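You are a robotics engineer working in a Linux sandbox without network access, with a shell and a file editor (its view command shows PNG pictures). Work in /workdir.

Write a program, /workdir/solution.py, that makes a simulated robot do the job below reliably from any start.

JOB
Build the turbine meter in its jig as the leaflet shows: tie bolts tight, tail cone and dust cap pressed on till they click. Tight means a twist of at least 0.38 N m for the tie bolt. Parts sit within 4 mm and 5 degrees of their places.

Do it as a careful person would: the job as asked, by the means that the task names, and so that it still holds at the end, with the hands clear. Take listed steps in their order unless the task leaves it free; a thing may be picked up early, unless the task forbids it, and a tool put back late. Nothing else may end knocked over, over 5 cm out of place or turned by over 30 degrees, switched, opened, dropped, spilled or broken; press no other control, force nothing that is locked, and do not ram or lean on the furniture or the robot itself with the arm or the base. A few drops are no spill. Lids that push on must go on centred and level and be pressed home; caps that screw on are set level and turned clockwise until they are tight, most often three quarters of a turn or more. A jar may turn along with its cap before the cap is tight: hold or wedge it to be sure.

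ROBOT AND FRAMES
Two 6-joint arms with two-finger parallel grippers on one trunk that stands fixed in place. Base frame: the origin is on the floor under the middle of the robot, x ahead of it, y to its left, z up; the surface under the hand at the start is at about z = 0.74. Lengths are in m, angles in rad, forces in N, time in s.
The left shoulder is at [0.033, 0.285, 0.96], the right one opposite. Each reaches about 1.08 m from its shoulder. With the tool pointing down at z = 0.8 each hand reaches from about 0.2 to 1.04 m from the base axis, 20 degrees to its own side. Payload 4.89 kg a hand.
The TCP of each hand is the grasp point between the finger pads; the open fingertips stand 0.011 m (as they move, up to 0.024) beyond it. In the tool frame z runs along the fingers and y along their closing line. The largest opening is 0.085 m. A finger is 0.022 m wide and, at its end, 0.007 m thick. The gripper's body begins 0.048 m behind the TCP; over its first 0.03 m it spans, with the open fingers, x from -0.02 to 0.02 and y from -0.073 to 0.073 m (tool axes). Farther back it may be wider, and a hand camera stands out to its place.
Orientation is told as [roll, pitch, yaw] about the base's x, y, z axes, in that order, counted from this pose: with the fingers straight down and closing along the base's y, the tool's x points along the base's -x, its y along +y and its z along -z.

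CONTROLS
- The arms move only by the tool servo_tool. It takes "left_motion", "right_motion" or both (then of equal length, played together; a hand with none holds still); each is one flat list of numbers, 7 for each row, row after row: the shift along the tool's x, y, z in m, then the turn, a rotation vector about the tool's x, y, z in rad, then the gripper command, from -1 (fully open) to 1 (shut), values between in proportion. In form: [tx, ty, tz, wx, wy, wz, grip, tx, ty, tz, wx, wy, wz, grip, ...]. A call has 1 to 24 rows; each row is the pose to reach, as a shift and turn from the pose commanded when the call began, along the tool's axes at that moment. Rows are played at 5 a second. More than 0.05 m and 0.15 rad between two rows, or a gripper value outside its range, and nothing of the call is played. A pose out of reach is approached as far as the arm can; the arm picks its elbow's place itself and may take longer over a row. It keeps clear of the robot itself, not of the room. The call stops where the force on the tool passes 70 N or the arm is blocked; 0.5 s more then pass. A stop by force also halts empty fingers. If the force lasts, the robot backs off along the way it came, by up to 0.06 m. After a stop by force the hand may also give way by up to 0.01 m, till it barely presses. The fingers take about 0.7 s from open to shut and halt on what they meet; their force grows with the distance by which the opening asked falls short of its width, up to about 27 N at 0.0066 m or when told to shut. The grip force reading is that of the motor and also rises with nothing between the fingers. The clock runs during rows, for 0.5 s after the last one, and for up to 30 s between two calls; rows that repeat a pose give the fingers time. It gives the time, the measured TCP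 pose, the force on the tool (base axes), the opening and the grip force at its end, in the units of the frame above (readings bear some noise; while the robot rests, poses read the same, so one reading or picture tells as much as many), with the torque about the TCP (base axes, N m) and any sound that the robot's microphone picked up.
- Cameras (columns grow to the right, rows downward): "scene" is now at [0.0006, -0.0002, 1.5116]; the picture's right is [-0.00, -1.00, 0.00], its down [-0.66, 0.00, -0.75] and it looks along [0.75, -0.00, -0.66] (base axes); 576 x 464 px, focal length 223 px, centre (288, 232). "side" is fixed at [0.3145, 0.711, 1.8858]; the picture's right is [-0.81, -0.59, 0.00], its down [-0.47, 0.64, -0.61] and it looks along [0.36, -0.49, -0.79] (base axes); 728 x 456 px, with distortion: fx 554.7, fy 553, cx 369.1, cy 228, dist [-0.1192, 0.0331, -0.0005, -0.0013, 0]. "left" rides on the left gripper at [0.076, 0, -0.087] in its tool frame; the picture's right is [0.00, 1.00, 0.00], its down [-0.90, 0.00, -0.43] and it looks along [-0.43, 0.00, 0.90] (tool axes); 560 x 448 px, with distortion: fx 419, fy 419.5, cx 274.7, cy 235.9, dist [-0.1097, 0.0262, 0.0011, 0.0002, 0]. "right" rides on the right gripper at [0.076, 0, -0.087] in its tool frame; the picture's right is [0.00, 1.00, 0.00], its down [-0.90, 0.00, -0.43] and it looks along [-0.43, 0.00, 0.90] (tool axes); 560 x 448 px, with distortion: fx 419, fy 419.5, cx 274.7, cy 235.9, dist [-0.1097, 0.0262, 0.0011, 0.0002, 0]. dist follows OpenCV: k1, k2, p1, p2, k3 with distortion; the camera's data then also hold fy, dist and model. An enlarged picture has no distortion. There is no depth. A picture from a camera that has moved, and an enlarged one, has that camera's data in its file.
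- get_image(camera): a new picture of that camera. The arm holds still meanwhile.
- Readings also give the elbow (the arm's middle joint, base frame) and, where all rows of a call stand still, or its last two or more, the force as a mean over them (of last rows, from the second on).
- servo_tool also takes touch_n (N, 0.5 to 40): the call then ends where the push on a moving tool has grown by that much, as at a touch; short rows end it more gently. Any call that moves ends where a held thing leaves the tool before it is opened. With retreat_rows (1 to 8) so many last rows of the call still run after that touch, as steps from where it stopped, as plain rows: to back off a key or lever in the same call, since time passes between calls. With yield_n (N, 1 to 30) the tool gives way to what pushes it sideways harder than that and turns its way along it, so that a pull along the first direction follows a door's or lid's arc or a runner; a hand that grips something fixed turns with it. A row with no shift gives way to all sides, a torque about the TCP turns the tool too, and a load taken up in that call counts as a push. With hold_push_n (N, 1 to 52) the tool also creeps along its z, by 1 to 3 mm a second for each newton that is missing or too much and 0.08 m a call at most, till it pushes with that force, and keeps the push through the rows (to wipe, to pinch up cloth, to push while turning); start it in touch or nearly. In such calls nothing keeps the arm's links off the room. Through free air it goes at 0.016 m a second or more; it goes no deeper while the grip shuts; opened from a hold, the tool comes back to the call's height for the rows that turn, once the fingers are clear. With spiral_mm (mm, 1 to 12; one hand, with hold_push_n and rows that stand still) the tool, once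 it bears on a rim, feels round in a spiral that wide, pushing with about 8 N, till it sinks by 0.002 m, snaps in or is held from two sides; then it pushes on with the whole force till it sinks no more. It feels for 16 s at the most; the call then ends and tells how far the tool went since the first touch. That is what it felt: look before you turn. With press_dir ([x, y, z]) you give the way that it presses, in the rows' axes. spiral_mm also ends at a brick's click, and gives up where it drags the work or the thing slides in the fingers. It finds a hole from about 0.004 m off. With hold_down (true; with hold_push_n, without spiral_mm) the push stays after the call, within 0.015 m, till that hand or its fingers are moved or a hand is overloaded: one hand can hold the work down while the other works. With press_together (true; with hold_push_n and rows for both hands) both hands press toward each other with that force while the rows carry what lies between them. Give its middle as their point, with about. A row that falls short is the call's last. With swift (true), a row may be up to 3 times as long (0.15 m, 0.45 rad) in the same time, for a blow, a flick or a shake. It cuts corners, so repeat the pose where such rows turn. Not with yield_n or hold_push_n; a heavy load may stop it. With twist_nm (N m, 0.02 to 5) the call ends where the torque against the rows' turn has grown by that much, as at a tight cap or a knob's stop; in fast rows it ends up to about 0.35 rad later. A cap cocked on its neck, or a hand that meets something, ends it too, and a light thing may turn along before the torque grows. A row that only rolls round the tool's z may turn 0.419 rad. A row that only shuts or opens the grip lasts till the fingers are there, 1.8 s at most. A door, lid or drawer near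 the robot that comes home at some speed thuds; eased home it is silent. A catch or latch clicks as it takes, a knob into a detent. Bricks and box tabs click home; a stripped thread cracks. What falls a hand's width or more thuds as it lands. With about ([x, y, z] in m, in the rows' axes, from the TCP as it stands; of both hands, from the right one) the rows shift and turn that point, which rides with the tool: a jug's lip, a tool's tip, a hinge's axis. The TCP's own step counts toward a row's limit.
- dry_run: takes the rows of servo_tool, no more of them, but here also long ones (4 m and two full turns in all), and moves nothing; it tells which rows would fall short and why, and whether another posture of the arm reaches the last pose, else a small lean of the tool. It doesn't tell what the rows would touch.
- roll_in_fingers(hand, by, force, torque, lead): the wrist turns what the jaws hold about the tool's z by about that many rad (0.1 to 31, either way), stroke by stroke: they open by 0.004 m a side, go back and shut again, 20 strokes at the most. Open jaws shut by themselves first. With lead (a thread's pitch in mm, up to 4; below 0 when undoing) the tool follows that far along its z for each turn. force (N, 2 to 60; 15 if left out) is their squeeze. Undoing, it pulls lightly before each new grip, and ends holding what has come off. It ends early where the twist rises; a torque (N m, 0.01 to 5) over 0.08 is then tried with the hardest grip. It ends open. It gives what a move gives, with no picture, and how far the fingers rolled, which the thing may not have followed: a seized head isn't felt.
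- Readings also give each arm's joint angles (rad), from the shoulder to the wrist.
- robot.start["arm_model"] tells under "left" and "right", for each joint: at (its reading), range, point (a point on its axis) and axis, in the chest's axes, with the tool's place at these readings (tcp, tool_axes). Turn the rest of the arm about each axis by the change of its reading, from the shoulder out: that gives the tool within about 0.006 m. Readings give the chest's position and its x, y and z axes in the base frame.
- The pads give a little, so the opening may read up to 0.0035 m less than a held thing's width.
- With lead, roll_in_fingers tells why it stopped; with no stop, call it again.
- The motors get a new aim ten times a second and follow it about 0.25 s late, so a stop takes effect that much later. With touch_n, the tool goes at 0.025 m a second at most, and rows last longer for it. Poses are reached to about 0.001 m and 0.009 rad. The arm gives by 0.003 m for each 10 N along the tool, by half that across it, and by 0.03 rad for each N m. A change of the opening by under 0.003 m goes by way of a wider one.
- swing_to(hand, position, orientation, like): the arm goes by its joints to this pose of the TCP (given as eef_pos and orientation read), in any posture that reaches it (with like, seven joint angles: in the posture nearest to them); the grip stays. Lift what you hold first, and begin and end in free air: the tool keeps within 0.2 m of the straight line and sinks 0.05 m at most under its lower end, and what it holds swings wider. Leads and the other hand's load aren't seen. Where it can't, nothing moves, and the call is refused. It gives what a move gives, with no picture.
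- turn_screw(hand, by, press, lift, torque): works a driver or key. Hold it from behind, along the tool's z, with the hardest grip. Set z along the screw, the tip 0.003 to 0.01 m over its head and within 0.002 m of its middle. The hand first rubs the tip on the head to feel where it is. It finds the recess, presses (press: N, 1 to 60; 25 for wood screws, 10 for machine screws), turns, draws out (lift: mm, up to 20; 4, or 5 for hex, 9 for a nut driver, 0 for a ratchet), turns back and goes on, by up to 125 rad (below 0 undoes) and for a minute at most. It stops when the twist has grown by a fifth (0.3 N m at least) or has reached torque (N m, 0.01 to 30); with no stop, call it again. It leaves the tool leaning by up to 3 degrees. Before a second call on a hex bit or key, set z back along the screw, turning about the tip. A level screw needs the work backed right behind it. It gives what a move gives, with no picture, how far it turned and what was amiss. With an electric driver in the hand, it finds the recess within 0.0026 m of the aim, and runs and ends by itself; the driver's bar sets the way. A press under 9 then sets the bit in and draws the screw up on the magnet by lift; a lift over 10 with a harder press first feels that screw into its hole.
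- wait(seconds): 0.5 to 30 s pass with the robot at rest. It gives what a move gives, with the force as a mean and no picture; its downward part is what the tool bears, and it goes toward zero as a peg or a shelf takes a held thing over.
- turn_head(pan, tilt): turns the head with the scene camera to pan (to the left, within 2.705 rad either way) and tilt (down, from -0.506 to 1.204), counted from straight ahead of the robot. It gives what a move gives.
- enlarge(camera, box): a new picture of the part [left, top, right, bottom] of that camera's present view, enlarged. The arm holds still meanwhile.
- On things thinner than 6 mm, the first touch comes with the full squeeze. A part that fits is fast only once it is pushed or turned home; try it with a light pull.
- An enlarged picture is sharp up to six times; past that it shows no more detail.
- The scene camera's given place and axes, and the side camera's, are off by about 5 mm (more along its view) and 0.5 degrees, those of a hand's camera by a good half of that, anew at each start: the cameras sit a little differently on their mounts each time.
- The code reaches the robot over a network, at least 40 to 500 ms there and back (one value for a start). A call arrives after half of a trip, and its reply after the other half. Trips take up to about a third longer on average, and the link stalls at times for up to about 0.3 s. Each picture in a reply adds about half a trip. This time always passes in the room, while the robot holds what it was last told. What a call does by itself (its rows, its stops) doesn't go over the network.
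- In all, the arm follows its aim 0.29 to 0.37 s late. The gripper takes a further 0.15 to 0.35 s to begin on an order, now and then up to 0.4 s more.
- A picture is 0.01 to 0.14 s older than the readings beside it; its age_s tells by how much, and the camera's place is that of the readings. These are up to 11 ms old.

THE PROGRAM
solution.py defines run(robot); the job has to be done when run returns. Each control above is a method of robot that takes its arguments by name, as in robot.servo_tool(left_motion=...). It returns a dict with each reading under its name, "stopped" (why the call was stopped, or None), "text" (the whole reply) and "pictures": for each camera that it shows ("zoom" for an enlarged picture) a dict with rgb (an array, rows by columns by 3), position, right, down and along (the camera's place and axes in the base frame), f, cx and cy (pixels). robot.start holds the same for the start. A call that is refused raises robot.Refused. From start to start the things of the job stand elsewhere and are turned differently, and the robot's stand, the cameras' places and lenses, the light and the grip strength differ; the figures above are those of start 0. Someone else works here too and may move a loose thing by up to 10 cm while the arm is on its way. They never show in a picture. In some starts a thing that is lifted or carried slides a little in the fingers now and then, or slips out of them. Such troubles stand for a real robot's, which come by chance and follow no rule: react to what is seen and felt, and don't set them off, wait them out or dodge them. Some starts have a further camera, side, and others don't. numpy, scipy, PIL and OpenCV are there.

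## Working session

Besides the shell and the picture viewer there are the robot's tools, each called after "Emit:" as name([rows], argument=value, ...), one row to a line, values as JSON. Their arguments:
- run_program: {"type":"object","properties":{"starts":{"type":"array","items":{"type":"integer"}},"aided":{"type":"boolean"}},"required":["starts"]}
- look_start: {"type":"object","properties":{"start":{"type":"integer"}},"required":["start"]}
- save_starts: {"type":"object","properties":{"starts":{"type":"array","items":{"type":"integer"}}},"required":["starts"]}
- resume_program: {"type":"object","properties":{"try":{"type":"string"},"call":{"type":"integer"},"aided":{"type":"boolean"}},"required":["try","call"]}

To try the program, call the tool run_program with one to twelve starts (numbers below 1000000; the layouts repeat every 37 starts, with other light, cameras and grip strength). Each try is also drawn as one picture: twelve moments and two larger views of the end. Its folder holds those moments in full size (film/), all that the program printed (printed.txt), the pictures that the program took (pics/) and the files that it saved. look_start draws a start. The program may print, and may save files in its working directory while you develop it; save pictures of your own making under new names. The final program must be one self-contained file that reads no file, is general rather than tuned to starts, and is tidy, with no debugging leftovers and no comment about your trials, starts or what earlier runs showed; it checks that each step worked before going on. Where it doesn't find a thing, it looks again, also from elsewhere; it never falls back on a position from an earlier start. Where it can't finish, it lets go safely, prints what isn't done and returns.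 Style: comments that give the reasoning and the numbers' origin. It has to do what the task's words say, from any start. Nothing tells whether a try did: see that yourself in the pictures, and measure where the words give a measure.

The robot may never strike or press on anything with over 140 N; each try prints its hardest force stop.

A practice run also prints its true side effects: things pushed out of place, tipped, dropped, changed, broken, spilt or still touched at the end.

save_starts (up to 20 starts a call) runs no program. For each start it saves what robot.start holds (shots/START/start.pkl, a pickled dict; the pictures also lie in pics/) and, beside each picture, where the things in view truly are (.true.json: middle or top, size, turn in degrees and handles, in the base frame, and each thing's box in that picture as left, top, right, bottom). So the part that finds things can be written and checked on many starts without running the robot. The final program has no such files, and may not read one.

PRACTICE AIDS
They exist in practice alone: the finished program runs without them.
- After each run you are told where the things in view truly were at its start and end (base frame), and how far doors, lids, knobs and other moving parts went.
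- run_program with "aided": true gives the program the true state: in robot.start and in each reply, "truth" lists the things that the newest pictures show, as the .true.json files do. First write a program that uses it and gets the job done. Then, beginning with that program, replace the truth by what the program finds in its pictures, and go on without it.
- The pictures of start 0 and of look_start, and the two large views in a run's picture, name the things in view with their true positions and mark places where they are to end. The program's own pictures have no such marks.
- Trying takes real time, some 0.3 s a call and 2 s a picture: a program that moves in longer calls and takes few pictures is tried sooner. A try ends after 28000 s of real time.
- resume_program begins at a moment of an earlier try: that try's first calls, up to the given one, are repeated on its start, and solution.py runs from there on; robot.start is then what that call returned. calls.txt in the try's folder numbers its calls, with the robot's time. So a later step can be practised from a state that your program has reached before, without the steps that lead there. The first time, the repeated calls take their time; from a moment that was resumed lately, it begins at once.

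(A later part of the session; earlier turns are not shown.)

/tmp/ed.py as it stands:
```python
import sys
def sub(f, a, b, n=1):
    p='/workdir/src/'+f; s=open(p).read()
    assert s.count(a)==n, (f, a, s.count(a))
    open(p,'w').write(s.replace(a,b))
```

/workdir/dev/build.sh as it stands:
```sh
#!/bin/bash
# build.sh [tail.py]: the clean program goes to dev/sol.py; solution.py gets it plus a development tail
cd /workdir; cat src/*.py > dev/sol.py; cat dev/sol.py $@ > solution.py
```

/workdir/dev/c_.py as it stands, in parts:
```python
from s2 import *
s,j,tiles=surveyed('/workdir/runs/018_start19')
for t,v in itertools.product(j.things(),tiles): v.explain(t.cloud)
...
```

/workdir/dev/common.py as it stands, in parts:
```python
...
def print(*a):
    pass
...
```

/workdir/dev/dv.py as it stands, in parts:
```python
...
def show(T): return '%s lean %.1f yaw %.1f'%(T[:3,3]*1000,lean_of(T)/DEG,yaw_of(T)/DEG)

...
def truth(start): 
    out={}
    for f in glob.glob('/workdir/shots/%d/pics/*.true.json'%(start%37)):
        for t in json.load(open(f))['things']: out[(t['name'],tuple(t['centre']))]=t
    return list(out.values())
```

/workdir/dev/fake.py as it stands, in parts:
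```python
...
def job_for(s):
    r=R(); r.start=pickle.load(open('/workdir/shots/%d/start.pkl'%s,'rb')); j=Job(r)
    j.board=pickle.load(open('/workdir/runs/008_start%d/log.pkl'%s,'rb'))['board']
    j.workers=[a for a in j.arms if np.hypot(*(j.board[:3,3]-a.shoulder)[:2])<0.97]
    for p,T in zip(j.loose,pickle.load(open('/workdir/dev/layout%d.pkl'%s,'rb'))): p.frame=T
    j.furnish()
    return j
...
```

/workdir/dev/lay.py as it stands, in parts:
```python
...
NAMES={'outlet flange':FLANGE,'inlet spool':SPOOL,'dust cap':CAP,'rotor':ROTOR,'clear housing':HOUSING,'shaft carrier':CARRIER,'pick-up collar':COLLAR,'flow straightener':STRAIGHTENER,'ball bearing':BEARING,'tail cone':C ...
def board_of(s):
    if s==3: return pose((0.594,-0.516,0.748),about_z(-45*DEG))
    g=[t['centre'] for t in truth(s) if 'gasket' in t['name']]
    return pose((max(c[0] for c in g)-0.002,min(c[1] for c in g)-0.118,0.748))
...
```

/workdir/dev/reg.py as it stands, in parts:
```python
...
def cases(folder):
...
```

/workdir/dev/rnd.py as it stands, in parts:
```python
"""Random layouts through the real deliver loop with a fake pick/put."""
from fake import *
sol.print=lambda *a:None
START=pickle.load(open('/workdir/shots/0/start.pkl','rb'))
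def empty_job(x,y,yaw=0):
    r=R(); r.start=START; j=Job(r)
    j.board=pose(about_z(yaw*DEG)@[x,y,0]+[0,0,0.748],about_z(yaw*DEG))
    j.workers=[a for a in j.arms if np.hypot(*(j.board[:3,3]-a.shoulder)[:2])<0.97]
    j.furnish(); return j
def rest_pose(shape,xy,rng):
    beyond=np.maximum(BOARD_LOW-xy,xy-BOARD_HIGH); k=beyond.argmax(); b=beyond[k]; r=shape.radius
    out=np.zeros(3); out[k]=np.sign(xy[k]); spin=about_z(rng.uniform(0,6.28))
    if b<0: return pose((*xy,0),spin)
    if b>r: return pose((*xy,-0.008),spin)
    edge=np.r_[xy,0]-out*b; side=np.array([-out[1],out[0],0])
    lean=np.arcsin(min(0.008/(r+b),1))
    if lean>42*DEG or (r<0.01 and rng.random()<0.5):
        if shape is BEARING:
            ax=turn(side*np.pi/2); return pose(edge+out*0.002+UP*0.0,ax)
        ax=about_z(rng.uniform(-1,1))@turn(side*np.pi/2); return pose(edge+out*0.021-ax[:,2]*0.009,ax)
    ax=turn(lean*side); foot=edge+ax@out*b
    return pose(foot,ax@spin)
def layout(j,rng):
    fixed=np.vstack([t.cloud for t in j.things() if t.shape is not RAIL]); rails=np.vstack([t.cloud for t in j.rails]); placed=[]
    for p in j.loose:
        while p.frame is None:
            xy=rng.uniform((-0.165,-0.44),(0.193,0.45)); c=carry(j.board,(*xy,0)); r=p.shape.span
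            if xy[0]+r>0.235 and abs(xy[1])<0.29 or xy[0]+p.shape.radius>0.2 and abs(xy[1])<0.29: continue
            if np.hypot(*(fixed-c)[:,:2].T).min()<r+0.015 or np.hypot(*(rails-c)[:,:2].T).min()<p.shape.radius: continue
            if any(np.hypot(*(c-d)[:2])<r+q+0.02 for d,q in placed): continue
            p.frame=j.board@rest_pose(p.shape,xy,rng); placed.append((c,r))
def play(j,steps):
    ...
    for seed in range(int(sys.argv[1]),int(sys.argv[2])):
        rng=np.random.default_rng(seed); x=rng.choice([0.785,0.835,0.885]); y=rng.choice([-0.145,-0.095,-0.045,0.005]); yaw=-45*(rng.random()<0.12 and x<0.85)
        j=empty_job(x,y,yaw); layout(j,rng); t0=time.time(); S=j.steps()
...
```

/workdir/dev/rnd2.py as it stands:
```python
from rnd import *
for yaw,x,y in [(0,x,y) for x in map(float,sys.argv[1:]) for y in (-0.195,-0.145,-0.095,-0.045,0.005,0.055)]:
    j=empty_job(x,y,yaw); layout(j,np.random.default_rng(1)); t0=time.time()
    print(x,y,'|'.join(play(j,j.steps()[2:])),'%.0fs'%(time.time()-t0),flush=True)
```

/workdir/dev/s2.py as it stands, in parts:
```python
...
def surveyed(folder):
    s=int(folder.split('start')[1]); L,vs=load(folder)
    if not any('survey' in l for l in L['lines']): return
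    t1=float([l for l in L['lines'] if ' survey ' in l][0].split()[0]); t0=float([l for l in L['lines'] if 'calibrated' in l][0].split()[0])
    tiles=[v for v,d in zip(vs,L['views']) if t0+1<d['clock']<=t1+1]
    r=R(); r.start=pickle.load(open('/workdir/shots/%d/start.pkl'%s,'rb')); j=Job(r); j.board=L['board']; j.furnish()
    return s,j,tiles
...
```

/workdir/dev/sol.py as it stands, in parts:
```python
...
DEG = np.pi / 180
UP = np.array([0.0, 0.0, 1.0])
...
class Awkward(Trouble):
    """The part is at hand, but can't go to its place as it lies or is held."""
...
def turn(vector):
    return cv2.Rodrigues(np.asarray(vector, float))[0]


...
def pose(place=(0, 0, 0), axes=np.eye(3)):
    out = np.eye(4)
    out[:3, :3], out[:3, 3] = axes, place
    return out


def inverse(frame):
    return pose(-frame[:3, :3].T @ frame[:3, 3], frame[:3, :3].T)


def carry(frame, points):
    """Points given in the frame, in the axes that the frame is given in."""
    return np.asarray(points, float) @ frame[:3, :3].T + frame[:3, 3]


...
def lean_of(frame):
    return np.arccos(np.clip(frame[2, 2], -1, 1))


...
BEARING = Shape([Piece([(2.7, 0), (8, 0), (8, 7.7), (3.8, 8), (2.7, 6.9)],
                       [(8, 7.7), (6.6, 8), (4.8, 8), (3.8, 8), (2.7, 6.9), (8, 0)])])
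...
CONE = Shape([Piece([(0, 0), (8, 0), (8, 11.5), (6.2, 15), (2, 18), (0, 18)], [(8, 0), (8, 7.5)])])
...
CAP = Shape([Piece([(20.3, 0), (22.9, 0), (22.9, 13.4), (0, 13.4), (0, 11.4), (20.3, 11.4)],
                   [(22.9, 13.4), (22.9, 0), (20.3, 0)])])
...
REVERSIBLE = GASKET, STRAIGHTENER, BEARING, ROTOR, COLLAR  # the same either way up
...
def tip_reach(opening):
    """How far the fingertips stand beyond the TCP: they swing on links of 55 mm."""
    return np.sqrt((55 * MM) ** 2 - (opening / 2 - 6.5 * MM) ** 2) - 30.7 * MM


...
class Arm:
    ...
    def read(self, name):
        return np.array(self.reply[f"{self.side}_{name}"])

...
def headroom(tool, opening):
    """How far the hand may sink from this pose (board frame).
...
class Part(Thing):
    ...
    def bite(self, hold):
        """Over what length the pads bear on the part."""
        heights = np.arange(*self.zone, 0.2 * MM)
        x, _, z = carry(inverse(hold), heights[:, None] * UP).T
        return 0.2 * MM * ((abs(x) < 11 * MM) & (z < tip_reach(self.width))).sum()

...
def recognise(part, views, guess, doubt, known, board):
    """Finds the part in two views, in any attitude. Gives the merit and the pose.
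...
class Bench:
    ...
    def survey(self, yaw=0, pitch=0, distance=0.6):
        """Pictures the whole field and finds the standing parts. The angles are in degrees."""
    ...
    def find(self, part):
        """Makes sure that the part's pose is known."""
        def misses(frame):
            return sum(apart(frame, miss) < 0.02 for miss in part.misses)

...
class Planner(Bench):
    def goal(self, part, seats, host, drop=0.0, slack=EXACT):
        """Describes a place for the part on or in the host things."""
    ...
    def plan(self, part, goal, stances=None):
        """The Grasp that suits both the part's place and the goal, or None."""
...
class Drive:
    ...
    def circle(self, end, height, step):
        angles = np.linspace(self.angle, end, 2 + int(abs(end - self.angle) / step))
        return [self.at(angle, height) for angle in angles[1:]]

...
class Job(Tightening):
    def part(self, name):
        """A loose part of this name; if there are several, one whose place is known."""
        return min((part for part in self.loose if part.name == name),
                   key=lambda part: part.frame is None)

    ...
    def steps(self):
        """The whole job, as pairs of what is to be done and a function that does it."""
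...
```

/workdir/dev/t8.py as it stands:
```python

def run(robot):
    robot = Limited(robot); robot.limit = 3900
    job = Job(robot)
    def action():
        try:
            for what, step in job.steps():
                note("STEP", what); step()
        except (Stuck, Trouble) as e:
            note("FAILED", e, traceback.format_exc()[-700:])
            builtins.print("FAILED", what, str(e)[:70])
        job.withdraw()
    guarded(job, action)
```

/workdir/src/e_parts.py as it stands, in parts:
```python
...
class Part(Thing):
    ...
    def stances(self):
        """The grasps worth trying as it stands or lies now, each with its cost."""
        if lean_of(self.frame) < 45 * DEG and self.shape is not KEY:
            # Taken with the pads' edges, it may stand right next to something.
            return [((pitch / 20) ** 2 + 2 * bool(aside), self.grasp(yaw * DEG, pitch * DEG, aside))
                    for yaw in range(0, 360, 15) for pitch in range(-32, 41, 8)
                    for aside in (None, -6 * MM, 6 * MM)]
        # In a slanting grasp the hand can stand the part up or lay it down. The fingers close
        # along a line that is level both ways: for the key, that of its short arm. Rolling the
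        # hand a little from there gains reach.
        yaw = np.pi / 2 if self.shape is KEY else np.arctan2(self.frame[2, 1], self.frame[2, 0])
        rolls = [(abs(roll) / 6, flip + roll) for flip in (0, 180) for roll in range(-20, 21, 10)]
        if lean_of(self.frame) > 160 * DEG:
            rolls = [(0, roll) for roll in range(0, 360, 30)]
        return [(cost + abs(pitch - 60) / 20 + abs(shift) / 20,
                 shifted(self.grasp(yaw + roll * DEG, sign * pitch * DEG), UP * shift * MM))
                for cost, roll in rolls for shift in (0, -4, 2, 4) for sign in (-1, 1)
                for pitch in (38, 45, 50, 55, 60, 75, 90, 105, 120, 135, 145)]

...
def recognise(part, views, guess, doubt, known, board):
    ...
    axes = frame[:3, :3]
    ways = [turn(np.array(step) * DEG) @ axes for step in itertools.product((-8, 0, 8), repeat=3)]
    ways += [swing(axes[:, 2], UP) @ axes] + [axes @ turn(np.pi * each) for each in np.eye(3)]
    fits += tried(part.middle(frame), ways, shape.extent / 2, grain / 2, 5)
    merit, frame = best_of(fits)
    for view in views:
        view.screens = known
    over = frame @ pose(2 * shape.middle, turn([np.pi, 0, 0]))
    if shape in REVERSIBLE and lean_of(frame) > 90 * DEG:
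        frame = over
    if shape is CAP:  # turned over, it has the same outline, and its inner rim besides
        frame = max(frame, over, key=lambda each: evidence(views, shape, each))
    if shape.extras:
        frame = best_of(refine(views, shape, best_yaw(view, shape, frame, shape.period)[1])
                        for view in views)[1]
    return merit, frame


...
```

```bash
cd /workdir/dev; export OMP_NUM_THREADS=1 OPENBLAS_NUM_THREADS=1; pkill -f rnd2.py; python3 - <<'EOF'
from lay import *
im=np.full((500,1100,3),255,np.uint8); im2=np.full((700,1300,3),255,np.uint8)
def P(c): return (int(550-c[1]*1000),int(270-c[0]*1000))
cv2.rectangle(im,P((-.13,-.36)),P((.17,.36)),(0,0,0))
for s in range(24):
    B=board_of(s); T=[t for t in truth(s) if t['name'] in NAMES]
    d=sorted([(round(min(np.hypot(t['centre'][0]-0.033,t['centre'][1]-y) for y in (-.285,.285)),3),t['name'][-7:],np.round(carry(inverse(B),t['centre'])[:2]*1000).astype(int).tolist()) for t in T],reverse=True)
    print(s,np.round(B[:2,3]*1000),d[:2],'maxx',max(round(carry(inverse(B),t['centre'])[0]*1000) for t in T))
    for t in T:
        c=carry(inverse(B),t['centre']); cv2.circle(im,P(c),int(NAMES[t['name']].radius*1000),{785:(0,150,0),835:(255,0,0),885:(0,0,255)}.get(int(round((B[0,3]-.005)*100))*10+5,(0,0,0)))
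cv2.imwrite('/workdir/pics/m.png',im)
EOF
```

```text
0 [785. -45.] [(np.float64(0.919), 'rotor', [161, -137]), (np.float64(0.914), ' flange', [162, 338])] maxx 162
1 [835.   5.] [(np.float64(0.967), 'bearing', [131, -34]), (np.float64(0.933), ' flange', [121, 147])] maxx 131
2 [835. -95.] [(np.float64(0.929), 'bearing', [126, -145]), (np.float64(0.921), 't spool', [87, 138])] maxx 126
3 [ 594. -516.] [(np.float64(0.851), ' flange', [88, 318]), (np.float64(0.785), 'carrier', [-12, 329])] maxx 114
4 [835.   5.] [(np.float64(0.989), 'ghtener', [155, -42]), (np.float64(0.959), 'bearing', [155, 211])] maxx 155
5 [835.   5.] [(np.float64(0.976), 'il cone', [148, 56]), (np.float64(0.972), 'ghtener', [158, 126])] maxx 158
6 [785. -45.] [(np.float64(0.88), ' flange', [112, 163]), (np.float64(0.867), 'rotor', [108, -132])] maxx 112
7 [785. -45.] [(np.float64(0.884), ' collar', [110, -435]), (np.float64(0.864), ' flange', [112, 338])] maxx 112
8 [835.   5.] [(np.float64(0.98), 'bearing', [178, 275]), (np.float64(0.954), ' flange', [148, 372])] maxx 178
9 [835.   5.] [(np.float64(0.976), 'rotor', [143, 35]), (np.float64(0.974), 'il cone', [165, 162])] maxx 165
10 [785. -95.] [(np.float64(0.932), ' flange', [178, 318]), (np.float64(0.9), 'carrier', [116, 48])] maxx 178
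11 [ 785. -145.] [(np.float64(0.908), ' flange', [153, 355]), (np.float64(0.9), 'rotor', [130, 38])] maxx 153
12 [785.   5.] [(np.float64(0.94), 'il cone', [154, 30]), (np.float64(0.9), ' flange', [148, 303])] maxx 154
13 [785. -95.] [(np.float64(0.913), 'bearing', [160, -154]), (np.float64(0.885), ' flange', [130, 312])] maxx 160
14 [835.   5.] [(np.float64(0.986), 'bearing', [168, 105]), (np.float64(0.944), ' flange', [141, 324])] maxx 168
15 [885. -95.] [(np.float64(1.023), 'rotor', [145, 38]), (np.float64(0.975), 'bearing', [122, -137])] maxx 145
16 [785. -45.] [(np.float64(0.944), 'carrier', [190, 394]), (np.float64(0.918), 'ghtener', [161, 238])] maxx 190
17 [ 835. -145.] [(np.float64(0.952), 'bearing', [139, -282]), (np.float64(0.924), 'ghtener', [111, 0])] maxx 139
18 [785. -45.] [(np.float64(0.922), 'il cone', [160, -103]), (np.float64(0.881), 'rotor', [128, -200])] maxx 160
19 [785. -45.] [(np.float64(0.892), 'ghtener', [121, 145]), (np.float64(0.861), ' flange', [109, 301])] maxx 121
20 [ 835. -145.] [(np.float64(1.002), ' flange', [193, 312]), (np.float64(0.947), 'bearing', [116, 196])] maxx 193
21 [835.   5.] [(np.float64(0.938), 'housing', [122, -126]), (np.float64(0.933), ' flange', [130, 313])] maxx 130
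22 [ 785. -145.] [(np.float64(0.924), ' flange', [165, 313]), (np.float64(0.83), ' collar', [78, -125])] maxx 165
23 [785. -45.] [(np.float64(0.957), 'bearing', [175, 94]), (np.float64(0.904), 'il cone', [133, -55])] maxx 175
```

View /workdir/pics/m.png

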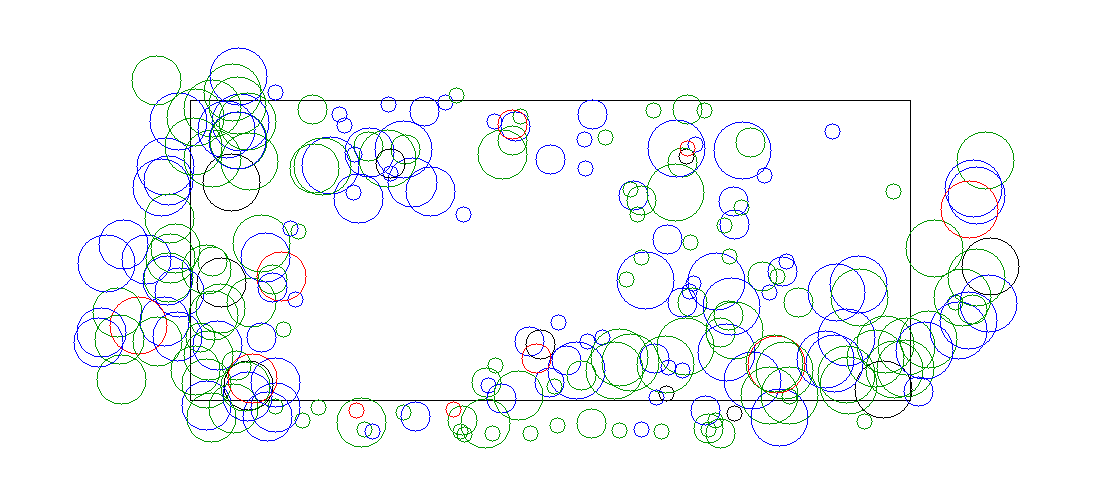

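```bash
cd /workdir; cat > /tmp/e3.py <<'EOF'
from ed import sub
sub('e_parts.py','''for shift in (0, -4, 2, 4) for sign in (-1, 1)''','''for shift in (0, -4, 2, 4, -8, -12) for sign in (-1, 1)''')
sub('e_parts.py','''    if shape in REVERSIBLE and lean_of(frame) > 90 * DEG:
        frame = over
''','''    if shape in REVERSIBLE and frame[:3, 2] @ (UP - 0.3 * board[:3, 0]) < 0:
        frame = over  # its top is the end that points up, or else toward the robot
''')
EOF
cd /tmp && python3 e3.py && cd /workdir && dev/build.sh dev/log.py dev/common.py dev/t8.py; cd dev; python3 - <<'EOF'
s=open('rnd.py').read()
s=s.replace("from fake import *\n","from fake import *\nfrom lay import board_of,NAMES\nPOOL={}\nfor s_ in range(24):\n    for t in truth(s_):\n        if t['name'] in NAMES: POOL.setdefault(NAMES[t['name']],[]).append(carry(inverse(board_of(s_)),t['centre'])[:2])\nPOOL[CAP]=[carry(inverse(job_for(s_).board),job_for(s_).part('dust cap').frame[:3,3])[:2] for s_ in range(12)]\n")
s=s.replace("xy=rng.uniform((-0.165,-0.44),(0.193,0.45));","xy=POOL[p.shape][rng.integers(len(POOL[p.shape]))]+rng.uniform(-0.02,0.02,2);")
s=s.replace("            if xy[0]+r>0.235","            if min(np.hypot(c[0]-0.033,c[1]-y) for y in (-.285,.285))>1.025 or xy[0]<-0.165: continue\n            if xy[0]+r>0.235")
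s=s.replace("ax=turn(side*np.pi/2); return pose(edge+out*0.002+UP*0.0,ax)","ax=turn(side*np.pi/2); ax=ax if ax[0,2]<0.1 else turn(-side*np.pi/2); return pose(edge+out*0.0055-ax[:,2]*0.004,ax)")
s=s.replace("x=rng.choice([0.785,0.835,0.885])","x=rng.choice([0.785,0.835,0.885],p=[0.48,0.44,0.08])")
open('rnd.py','w').write(s)
EOF
cat > rnd3.py <<'EOF'
from rnd import *
for x,y,xy in [(0.785,-0.045,(0.175,0.094)),(0.835,0.005,(0.175,0.094)),(0.835,0.005,(0.175,0.27)),(0.785,-0.045,(-0.137,0.232)),(0.835,-0.145,(-0.137,0.02)),(0.835,-0.145,(0.139,-0.282)),(0.785,-0.145,(-0.137,-0.25))]:
  for which in (8,9):
    j=empty_job(x,y); rng=np.random.default_rng(1); p=j.loose[which]
    class Rn:
        uniform=rng.uniform
        def random(): return 0
    p.frame=j.board@rest_pose(BEARING,np.array(xy),Rn); layout(j,rng); t0=time.time()
    print(x,y,xy,which,'|'.join(play(j,j.steps()[2:10])),'%.0fs'%(time.time()-t0),flush=True)
EOF
export OMP_NUM_THREADS=1 OPENBLAS_NUM_THREADS=1; (timeout 400 python3 rnd3.py > /tmp/a.txt 2>&1 &) ; timeout 400 python3 rnd.py 0 40; cat /tmp/a.txt
```

```text
0 0.835 -0.045 -45  10s
1 0.835 0.005 0  13s
2 0.785 -0.145 0  11s
3 0.785 -0.145 0 bearing NONE [-131.5  -101.48    0.  ] lean 90.0 yaw -0.0 17s
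4 0.885 0.005 0 ust cap NONE [ 116.79 -196.01    0.  ] lean 0.0 yaw 154.9|STUCK the dust cap lies where no hand can take it 40s
5 0.835 -0.145 0  11s
6 0.835 -0.045 0 ghtener NONE [173.46 120.47  -1.55] lean 24.1 yaw 112.3|STUCK the flow straightener lies where no hand can take it 5s
7 0.835 -0.045 0  10s
8 0.785 -0.145 0  9s
9 0.835 0.005 0  9s
10 0.885 -0.095 0 bearing NONE [ 150.83 -283.73    0.  ] lean 0.0 yaw -94.2|STUCK the bearing lies where no hand can take it 19s
11 0.785 0.005 0 bearing NONE [179.5   79.91   0.  ] lean 90.0 yaw -0.0|bearing NONE [  38.7  -113.88    7.86] lean 90.0 yaw 22.2 41s
12 0.785 0.005 0  14s
13 0.835 0.005 0  17s
14 0.835 -0.045 0 bearing NONE [-131.5   104.56    0.  ] lean 90.0 yaw -0.0 19s
15 0.835 -0.045 0  13s
16 0.835 0.005 -45  9s
17 0.835 -0.145 0  18s
18 0.785 -0.145 0  14s
19 0.785 -0.095 0  8s
20 0.785 -0.095 0  10s
21 0.835 -0.095 0  9s
22 0.785 -0.045 -45  8s
23 0.835 -0.095 0  12s
24 0.785 0.005 0 bearing NONE [-131.5  -104.56    0.  ] lean 90.0 yaw -0.0 16s
25 0.785 0.005 0  10s
26 0.835 -0.045 -45  6s
27 0.835 -0.145 0  15s
0.785 -0.045 (0.175, 0.094) 8 bearing NONE [179.5  94.    0. ] lean 90.0 yaw -0.0|bearing NONE [118.69 113.85   7.86] lean 90.0 yaw -22.6 30s
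0.785 -0.045 (0.175, 0.094) 9 bearing NONE [179.5  94.    0. ] lean 90.0 yaw -0.0|bearing NONE [  -1.33 -163.13    7.86] lean 90.0 yaw -23.5 27s
0.835 0.005 (0.175, 0.094) 8 bearing NONE [179.5  94.    0. ] lean 90.0 yaw -0.0|bearing NONE [118.79 114.11   7.86] lean 90.0 yaw -18.6 20s
0.835 0.005 (0.175, 0.094) 9 bearing NONE [179.5  94.    0. ] lean 90.0 yaw -0.0|bearing NONE [  -1.27 -162.98    7.86] lean 90.0 yaw -21.1 19s
0.835 0.005 (0.175, 0.27) 8 bearing NONE [179.5 270.    0. ] lean 90.0 yaw -0.0|bearing NONE [118.79 114.11   7.86] lean 90.0 yaw -18.6 19s
0.835 0.005 (0.175, 0.27) 9 bearing NONE [179.5 270.    0. ] lean 90.0 yaw -0.0|bearing NONE [  -1.27 -162.98    7.86] lean 90.0 yaw -21.1 19s
0.785 -0.045 (-0.137, 0.232) 8 bearing NONE [-131.5  232.     0. ] lean 90.0 yaw -0.0 12s
0.785 -0.045 (-0.137, 0.232) 9 bearing NONE [-131.5  232.     0. ] lean 90.0 yaw -0.0 10s
0.835 -0.145 (-0.137, 0.02) 8 bearing NONE [-131.5   20.     0. ] lean 90.0 yaw -0.0 10s
0.835 -0.145 (-0.137, 0.02) 9 bearing NONE [-131.5   20.     0. ] lean 90.0 yaw -0.0 10s
0.835 -0.145 (0.139, -0.282) 8  9s
0.835 -0.145 (0.139, -0.282) 9  12s
0.785 -0.145 (-0.137, -0.25) 8 bearing NONE [-131.5 -250.     0. ] lean 90.0 yaw -0.0 11s
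0.785 -0.145 (-0.137, -0.25) 9 bearing NONE [-131.5 -250.     0. ] lean 90.0 yaw -0.0 10s
```

```bash
cd /workdir/dev; cat > rnd4.py <<'EOF'
from rnd import *
def tellall(j,steps):
    def pick(part,goal,stances=None):
        g=j.plan(part,goal,stances)
        if g is None: raise Awkward('none')
        if part.shape in (BEARING,CONE):
            T=inverse(j.board)@part.frame@g.hold
            print('  ',part.name,show(inverse(j.board)@part.frame),'pitch %.0f'%(np.arccos(-g.hold[2,2])/DEG),'roll %.0f'%(np.arcsin(T[2,1])/DEG),'bite %.1f'%(part.bite(g.hold)*1000),'foot in tool',inverse(g.hold)[:3,3]*1000,'room %.1f'%(headroom(T,part.width)*1000),'->',show(inverse(j.board)@g.seat),goal.slack)
        return g
    def put(g,part,goal): part.frame=g.seat; j.arms[0].clicks+=1
    j.pick=pick; j.put=put; j.empty_hands=lambda p:None
    for what,step in steps: step()
for x,y,xy in [(0.785,-0.045,(0.175,0.094)),(0.785,-0.045,(-0.137,0.232))]:
    j=empty_job(x,y); rng=np.random.default_rng(1); p=j.loose[9]
    class Rn:
        uniform=rng.uniform
        def random(): return 0
    p.frame=j.board@rest_pose(BEARING,np.array(xy),Rn); layout(j,rng); print(xy)
    tellall(j,j.steps()[2:10])
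print(tip_reach(0.016))
EOF
export OMP_NUM_THREADS=1 OPENBLAS_NUM_THREADS=1; python3 rnd4.py
```

```text
(0.175, 0.094)
   bearing [  28.14 -141.63    0.  ] lean 0.0 yaw 22.4 pitch 0 roll 0 bite 6.2 foot in tool [ 0.    0.   25.78] room 0.3 -> [ 0.  0. 78.] lean 0.0 yaw 30.0 0.003
   bearing [179.5  94.    0. ] lean 90.0 yaw -0.0 pitch 60 roll 0 bite 7.4 foot in tool [ 4.69  0.   20.07] room -0.0 -> [  -1.33 -163.13    7.86] lean 90.0 yaw -23.5 0.01
   bearing [  -1.33 -163.13    7.86] lean 90.0 yaw -23.5 pitch 60 roll 0 bite 3.8 foot in tool [-5.63  0.   26.19] room -0.0 -> [  -5.   -161.54    0.  ] lean 0.0 yaw 135.0 0.01
   bearing [  -5.   -161.54    0.  ] lean 0.0 yaw 135.0 pitch 0 roll 0 bite 6.2 foot in tool [ 0.    0.   25.78] room 0.3 -> [  0.   0. 100.] lean 0.0 yaw 150.0 0.003
(-0.137, 0.232)
   bearing [  28.14 -141.63    0.  ] lean 0.0 yaw 22.4 pitch 0 roll 0 bite 6.2 foot in tool [ 0.    0.   25.78] room 0.3 -> [ 0.  0. 78.] lean 0.0 yaw 30.0 0.003
   bearing [-131.5  232.     0. ] lean 90.0 yaw -0.0 pitch 60 roll 0 bite 4.2 foot in tool [-5.7   0.   26.07] room -0.0 -> [  -5.   -161.54    0.  ] lean 0.0 yaw 135.0 0.01
   bearing [  -5.   -161.54    0.  ] lean 0.0 yaw 135.0 pitch 0 roll 0 bite 6.2 foot in tool [ 0.    0.   25.78] room 0.3 -> [  0.   0. 100.] lean 0.0 yaw 150.0 0.003
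0.024279541649599074
```

```bash
cd /workdir; cat > /tmp/e4.py <<'EOF'
from ed import sub
sub('e_parts.py','''for pitch in range(-32, 41, 8)''','''for pitch in range(-32, 57, 8)''')
EOF
cd /tmp && python3 e4.py && cd /workdir && dev/build.sh dev/log.py dev/common.py dev/t8.py; cd dev; cat > rnd2.py <<'EOF'
from rnd import *
for yaw,x,y in [(int(sys.argv[1]),x,y) for x in map(float,sys.argv[2:]) for y in (-0.195,-0.145,-0.095,-0.045,0.005,0.055)]:
    j=empty_job(x,y,yaw); t0=time.time(); S=j.steps()
    j.part('dust cap').frame=j.board@pose((-0.09,-0.12,0))
    j.deliver=lambda part,seats,*a:setattr(part,'frame',seats[0])
    for w,s in S[2:16]: s()
    del j.deliver
    print(yaw,x,y,'|'.join(play(j,S[16:])),'%.0fs'%(time.time()-t0),flush=True)
EOF
export OMP_NUM_THREADS=1 OPENBLAS_NUM_THREADS=1; (timeout 300 python3 rnd2.py 0 0.885 0.735 0.935 > /tmp/a.txt 2>&1 &) ; for s in 4 6 10; do python3 rnd.py $s $((s+1)); done; timeout 200 python3 rnd2.py -45 0.785 0.835 0.885; cat /tmp/a.txt
```

```text
4 0.885 0.005 0 ust cap NONE [ 116.79 -196.01    0.  ] lean 0.0 yaw 154.9|STUCK the dust cap lies where no hand can take it 50s
6 0.835 -0.045 0  11s
10 0.885 -0.095 0 bearing NONE [ 150.83 -283.73    0.  ] lean 0.0 yaw -94.2|STUCK the bearing lies where no hand can take it 16s
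-45 0.785 -0.195  key r60| key r30|246|246|246| key r60 7s
-45 0.785 -0.145  key r60| key r30|246|246|246| key r60 7s
-45 0.785 -0.095  key r60| key r30|246|246|246| key r60 9s
-45 0.785 -0.045  key r60| key r30|246|246|246| key r60 7s
-45 0.785 0.005  key r60| key r30|246|246|246| key r60 8s
-45 0.785 0.055  key r60| key r30|246|246|246| key r60 7s
-45 0.835 -0.195  key r60| key r30|246|246|246| key r60 8s
-45 0.835 -0.145  key r60| key r30|246|246|246| key r60 10s
-45 0.835 -0.095  key r60| key r30|246|246|246| key r60 8s
-45 0.835 -0.045  key r60| key r30|246|246|246| key r60 11s
-45 0.835 0.005  key r60| key r30|246|246|246| key r60 9s
-45 0.835 0.055  key r60| key r30|246|246|246| key r60 8s
-45 0.885 -0.195  key r60| key r30|246|246|246| key r60 6s
-45 0.885 -0.145  key r60| key r30|246|246|246| key r60 6s
-45 0.885 -0.095  key r60| key r30|246|246|246| key r60 8s
-45 0.885 -0.045  key r60| key r30|246|246|246| key r60 8s
-45 0.885 0.005  key r60| key r30|246|246|246| key r60 6s
-45 0.885 0.055  key r60| key r30|246|246|246| key r60 6s
0 0.885 -0.195  key r45| key r30|126|186|186|hex key NONE [  50. -280.    0.] lean 0.0 yaw 90.0| key r60|hex key NONE [  50. -235.    0.] lean 0.0 yaw 75.0| key r60|hex key NONE [  50. -280.    0.] lean 0.0 yaw 75.0| key r60|hex key NONE [  50. -235.    0.] lean 0.0 yaw 75.0| key r60|hex key NONE [  50. -280.    0.] lean 0.0 yaw 75.0| key r60|hex key NONE [  50. -235.    0.] lean 0.0 yaw 75.0| key r60|STUCK the hex key doesn't get to its place 125s
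0 0.885 -0.145  key r60 narrow| key r30|126|126|186| key r60 10s
0 0.885 -0.095  key r60 narrow| key r30|126|126|126| key r60 13s
0 0.885 -0.045  key r50| key r30|66|126|126| key r60 14s
0 0.885 0.005  key r45| key r30|66|126|126| key r60 18s
0 0.885 0.055  key r45| key r30|6|66|126| key r60 13s
0 0.735 -0.195  key r60| key r30|246|246|246| key r60 8s
0 0.735 -0.145  key r60| key r30|246|246|246| key r60 10s
0 0.735 -0.095  key r60| key r30|186|246|246| key r60 7s
```

```bash
cd /workdir/dev; pkill -f rnd2.py; export OMP_NUM_THREADS=1 OPENBLAS_NUM_THREADS=1; cat > reg2.py <<'EOF'
from reg import *
from fake import R
import s2
for e,part,views,guess,known,B in cases('/workdir/runs/018_start19'):
    if e['view'] in (52,60,82,84,114,120,126):
        t0=time.time(); m,f=recognise(part,views,guess,0.02+part.shape.extent/3,known,B)
        print(e['view'],part.name,'%.2f'%m,show(f),'was',e['line'].split(part.name)[1][:5],'%.0fs'%(time.time()-t0),flush=True)
sol.note=lambda *a,**k:None
s,j,tiles=s2.surveyed('/workdir/runs/018_start19')
j.sight=lambda *a:True
it=iter(tiles*5)
j.workers=j.arms
for a in j.arms: a.look=lambda *a:next(it)
j.examine=lambda part,g:print('examine',carry(inverse(j.board),g[:3,3])*1000) or part.misses.append(g)
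j.survey()
try: j.find([p for p in j.loose if p.frame is None][0])
except Stuck as e: print(e)
EOF
(python3 reg2.py > /tmp/a.txt 2>&1 &); python3 reg.py pos; cat /tmp/a.txt
```

```text
0 34 hex key 0.57 [1003.71   27.1   743.9 ] lean 81.8 yaw -106.3 was  0.57 14s
0 38 hex key 0.91 [918.51  51.45 756.98] lean 98.8 yaw -106.0 was  0.91 14s
2 22 outlet flange 0.79 [870.15 204.48 748.26] lean 0.1 yaw -0.9 was  0.51 14s
2 32 outlet flange 0.79 [870.35 204.59 748.35] lean 0.1 yaw -0.9 was  0.51 12s
5 20 gasket 0.81 [752.13 126.2  757.4 ] lean 21.4 yaw -160.5 was  0.40 6s
5 36 gasket 0.71 [752.42 126.23 757.62] lean 21.9 yaw -113.8 was  0.40 9s
5 52 gasket 0.65 [752.06 125.83 757.55] lean 20.2 yaw -120.3 was  0.33 11s
6 30 gasket 0.80 [688.55 117.85 755.41] lean 17.3 yaw -0.8 was  0.80 9s
6 39 inlet spool 0.77 [675.25 402.04 740.52] lean 0.1 yaw -8.0 was  0.43 10s
6 49 inlet spool 0.87 [675.03 402.   739.83] lean 0.2 yaw 180.0 was  0.87 11s
6 58 flow straightener 0.86 [681.21 -56.78 748.31] lean 0.0 yaw -0.0 was  0.75 5s
7 62 bearing 0.52 [ 864.83 -387.86  747.74] lean 4.9 yaw -102.9 was  0.31 11s
9 28 tie bolt 0.27 [ 794.89 -167.87  734.44] lean 0.7 yaw 34.5 was  0.64 10s
9 40 outlet flange 0.81 [951.11 258.05 748.37] lean 0.0 yaw 118.7 was  0.74 13s
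9 53 outlet flange 0.84 [907.49 217.48 748.36] lean 0.0 yaw -7.0 was  0.79 17s
11 46 gasket 0.92 [705.47  56.38 756.44] lean 0.8 yaw 60.0 was  0.59 7s
52 bearing 0.22 [ 968.96 -115.18  748.48] lean 70.7 yaw 88.1 was  0.60 3s
60 bearing 0.43 [ 689.73 -261.94  780.11] lean 46.7 yaw 44.6 was  0.43 4s
82 bearing -0.09 [1006.66  -85.62  766.64] lean 64.0 yaw -81.9 was  0.50 4s
84 bearing -0.10 [1006.83  -85.27  766.84] lean 65.3 yaw -79.9 was  0.49 4s
114 bearing 0.43 [ 663.9  -257.26  773.8 ] lean 88.0 yaw -93.5 was  0.43 3s
120 bearing 0.39 [892.72 302.44 758.1 ] lean 102.9 yaw 74.0 was  0.39 5s
126 bearing 0.42 [ 663.14 -394.99  744.8 ] lean 93.8 yaw -84.0 was  0.42 3s
```

```bash
cd /workdir/dev; export OMP_NUM_THREADS=1 OPENBLAS_NUM_THREADS=1; cat /tmp/a.txt | tail -18; grep -n "#28" ../runs/016_start9/notes.txt | cut -c1-200; cat src_018/*.py > sol.py; python3 reg.py "{(9,28)}"; cd ..; dev/build.sh dev/log.py dev/common.py dev/t8.py
```

```text
52 bearing 0.22 [ 968.96 -115.18  748.48] lean 70.7 yaw 88.1 was  0.60 3s
60 bearing 0.43 [ 689.73 -261.94  780.11] lean 46.7 yaw 44.6 was  0.43 4s
82 bearing -0.09 [1006.66  -85.62  766.64] lean 64.0 yaw -81.9 was  0.50 4s
84 bearing -0.10 [1006.83  -85.27  766.84] lean 65.3 yaw -79.9 was  0.49 4s
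114 bearing 0.43 [ 663.9  -257.26  773.8 ] lean 88.0 yaw -93.5 was  0.43 3s
120 bearing 0.39 [892.72 302.44 758.1 ] lean 102.9 yaw 74.0 was  0.39 5s
126 bearing 0.42 [ 663.14 -394.99  744.8 ] lean 93.8 yaw -84.0 was  0.42 3s
21:  190 examine tie bolt 0.64 (794.9 -167.9 727.6 l0.6 y0) (801.7 -173.0 686.0 l0.0 y0) #28
9 28 tie bolt 0.27 [ 794.89 -167.87  734.44] lean 0.7 yaw 34.5 was  0.64 6s
```

```bash
sleep 100; tail -n +8 /tmp/a.txt; pgrep -f reg2.py
```

```text
examine [  46.25 -172.96   -0.  ]
examine [-136.23  231.16   -8.  ]
examine [ -34.87 -369.95    4.  ]
examine [ -91.18 -223.23    4.  ]
examine [ -34.14 -417.94    4.  ]
examine [ -34.87 -369.95    4.  ]
examine [ -91.18 -223.23    4.  ]
examine [ -34.14 -417.94    4.  ]
examine [ 96.   347.84   4.  ]
examine [ 96.   347.84   4.  ]
examine [-121.12 -196.88    4.  ]
examine [121.29 166.79   4.  ]
examine [-123.13 -248.33    4.  ]
examine [-121.12 -196.88    4.  ]
examine [121.29 166.79   4.  ]
examine [-123.13 -248.33    4.  ]
examine [ -34.87 -369.95    4.  ]
the bearing can't be found
```

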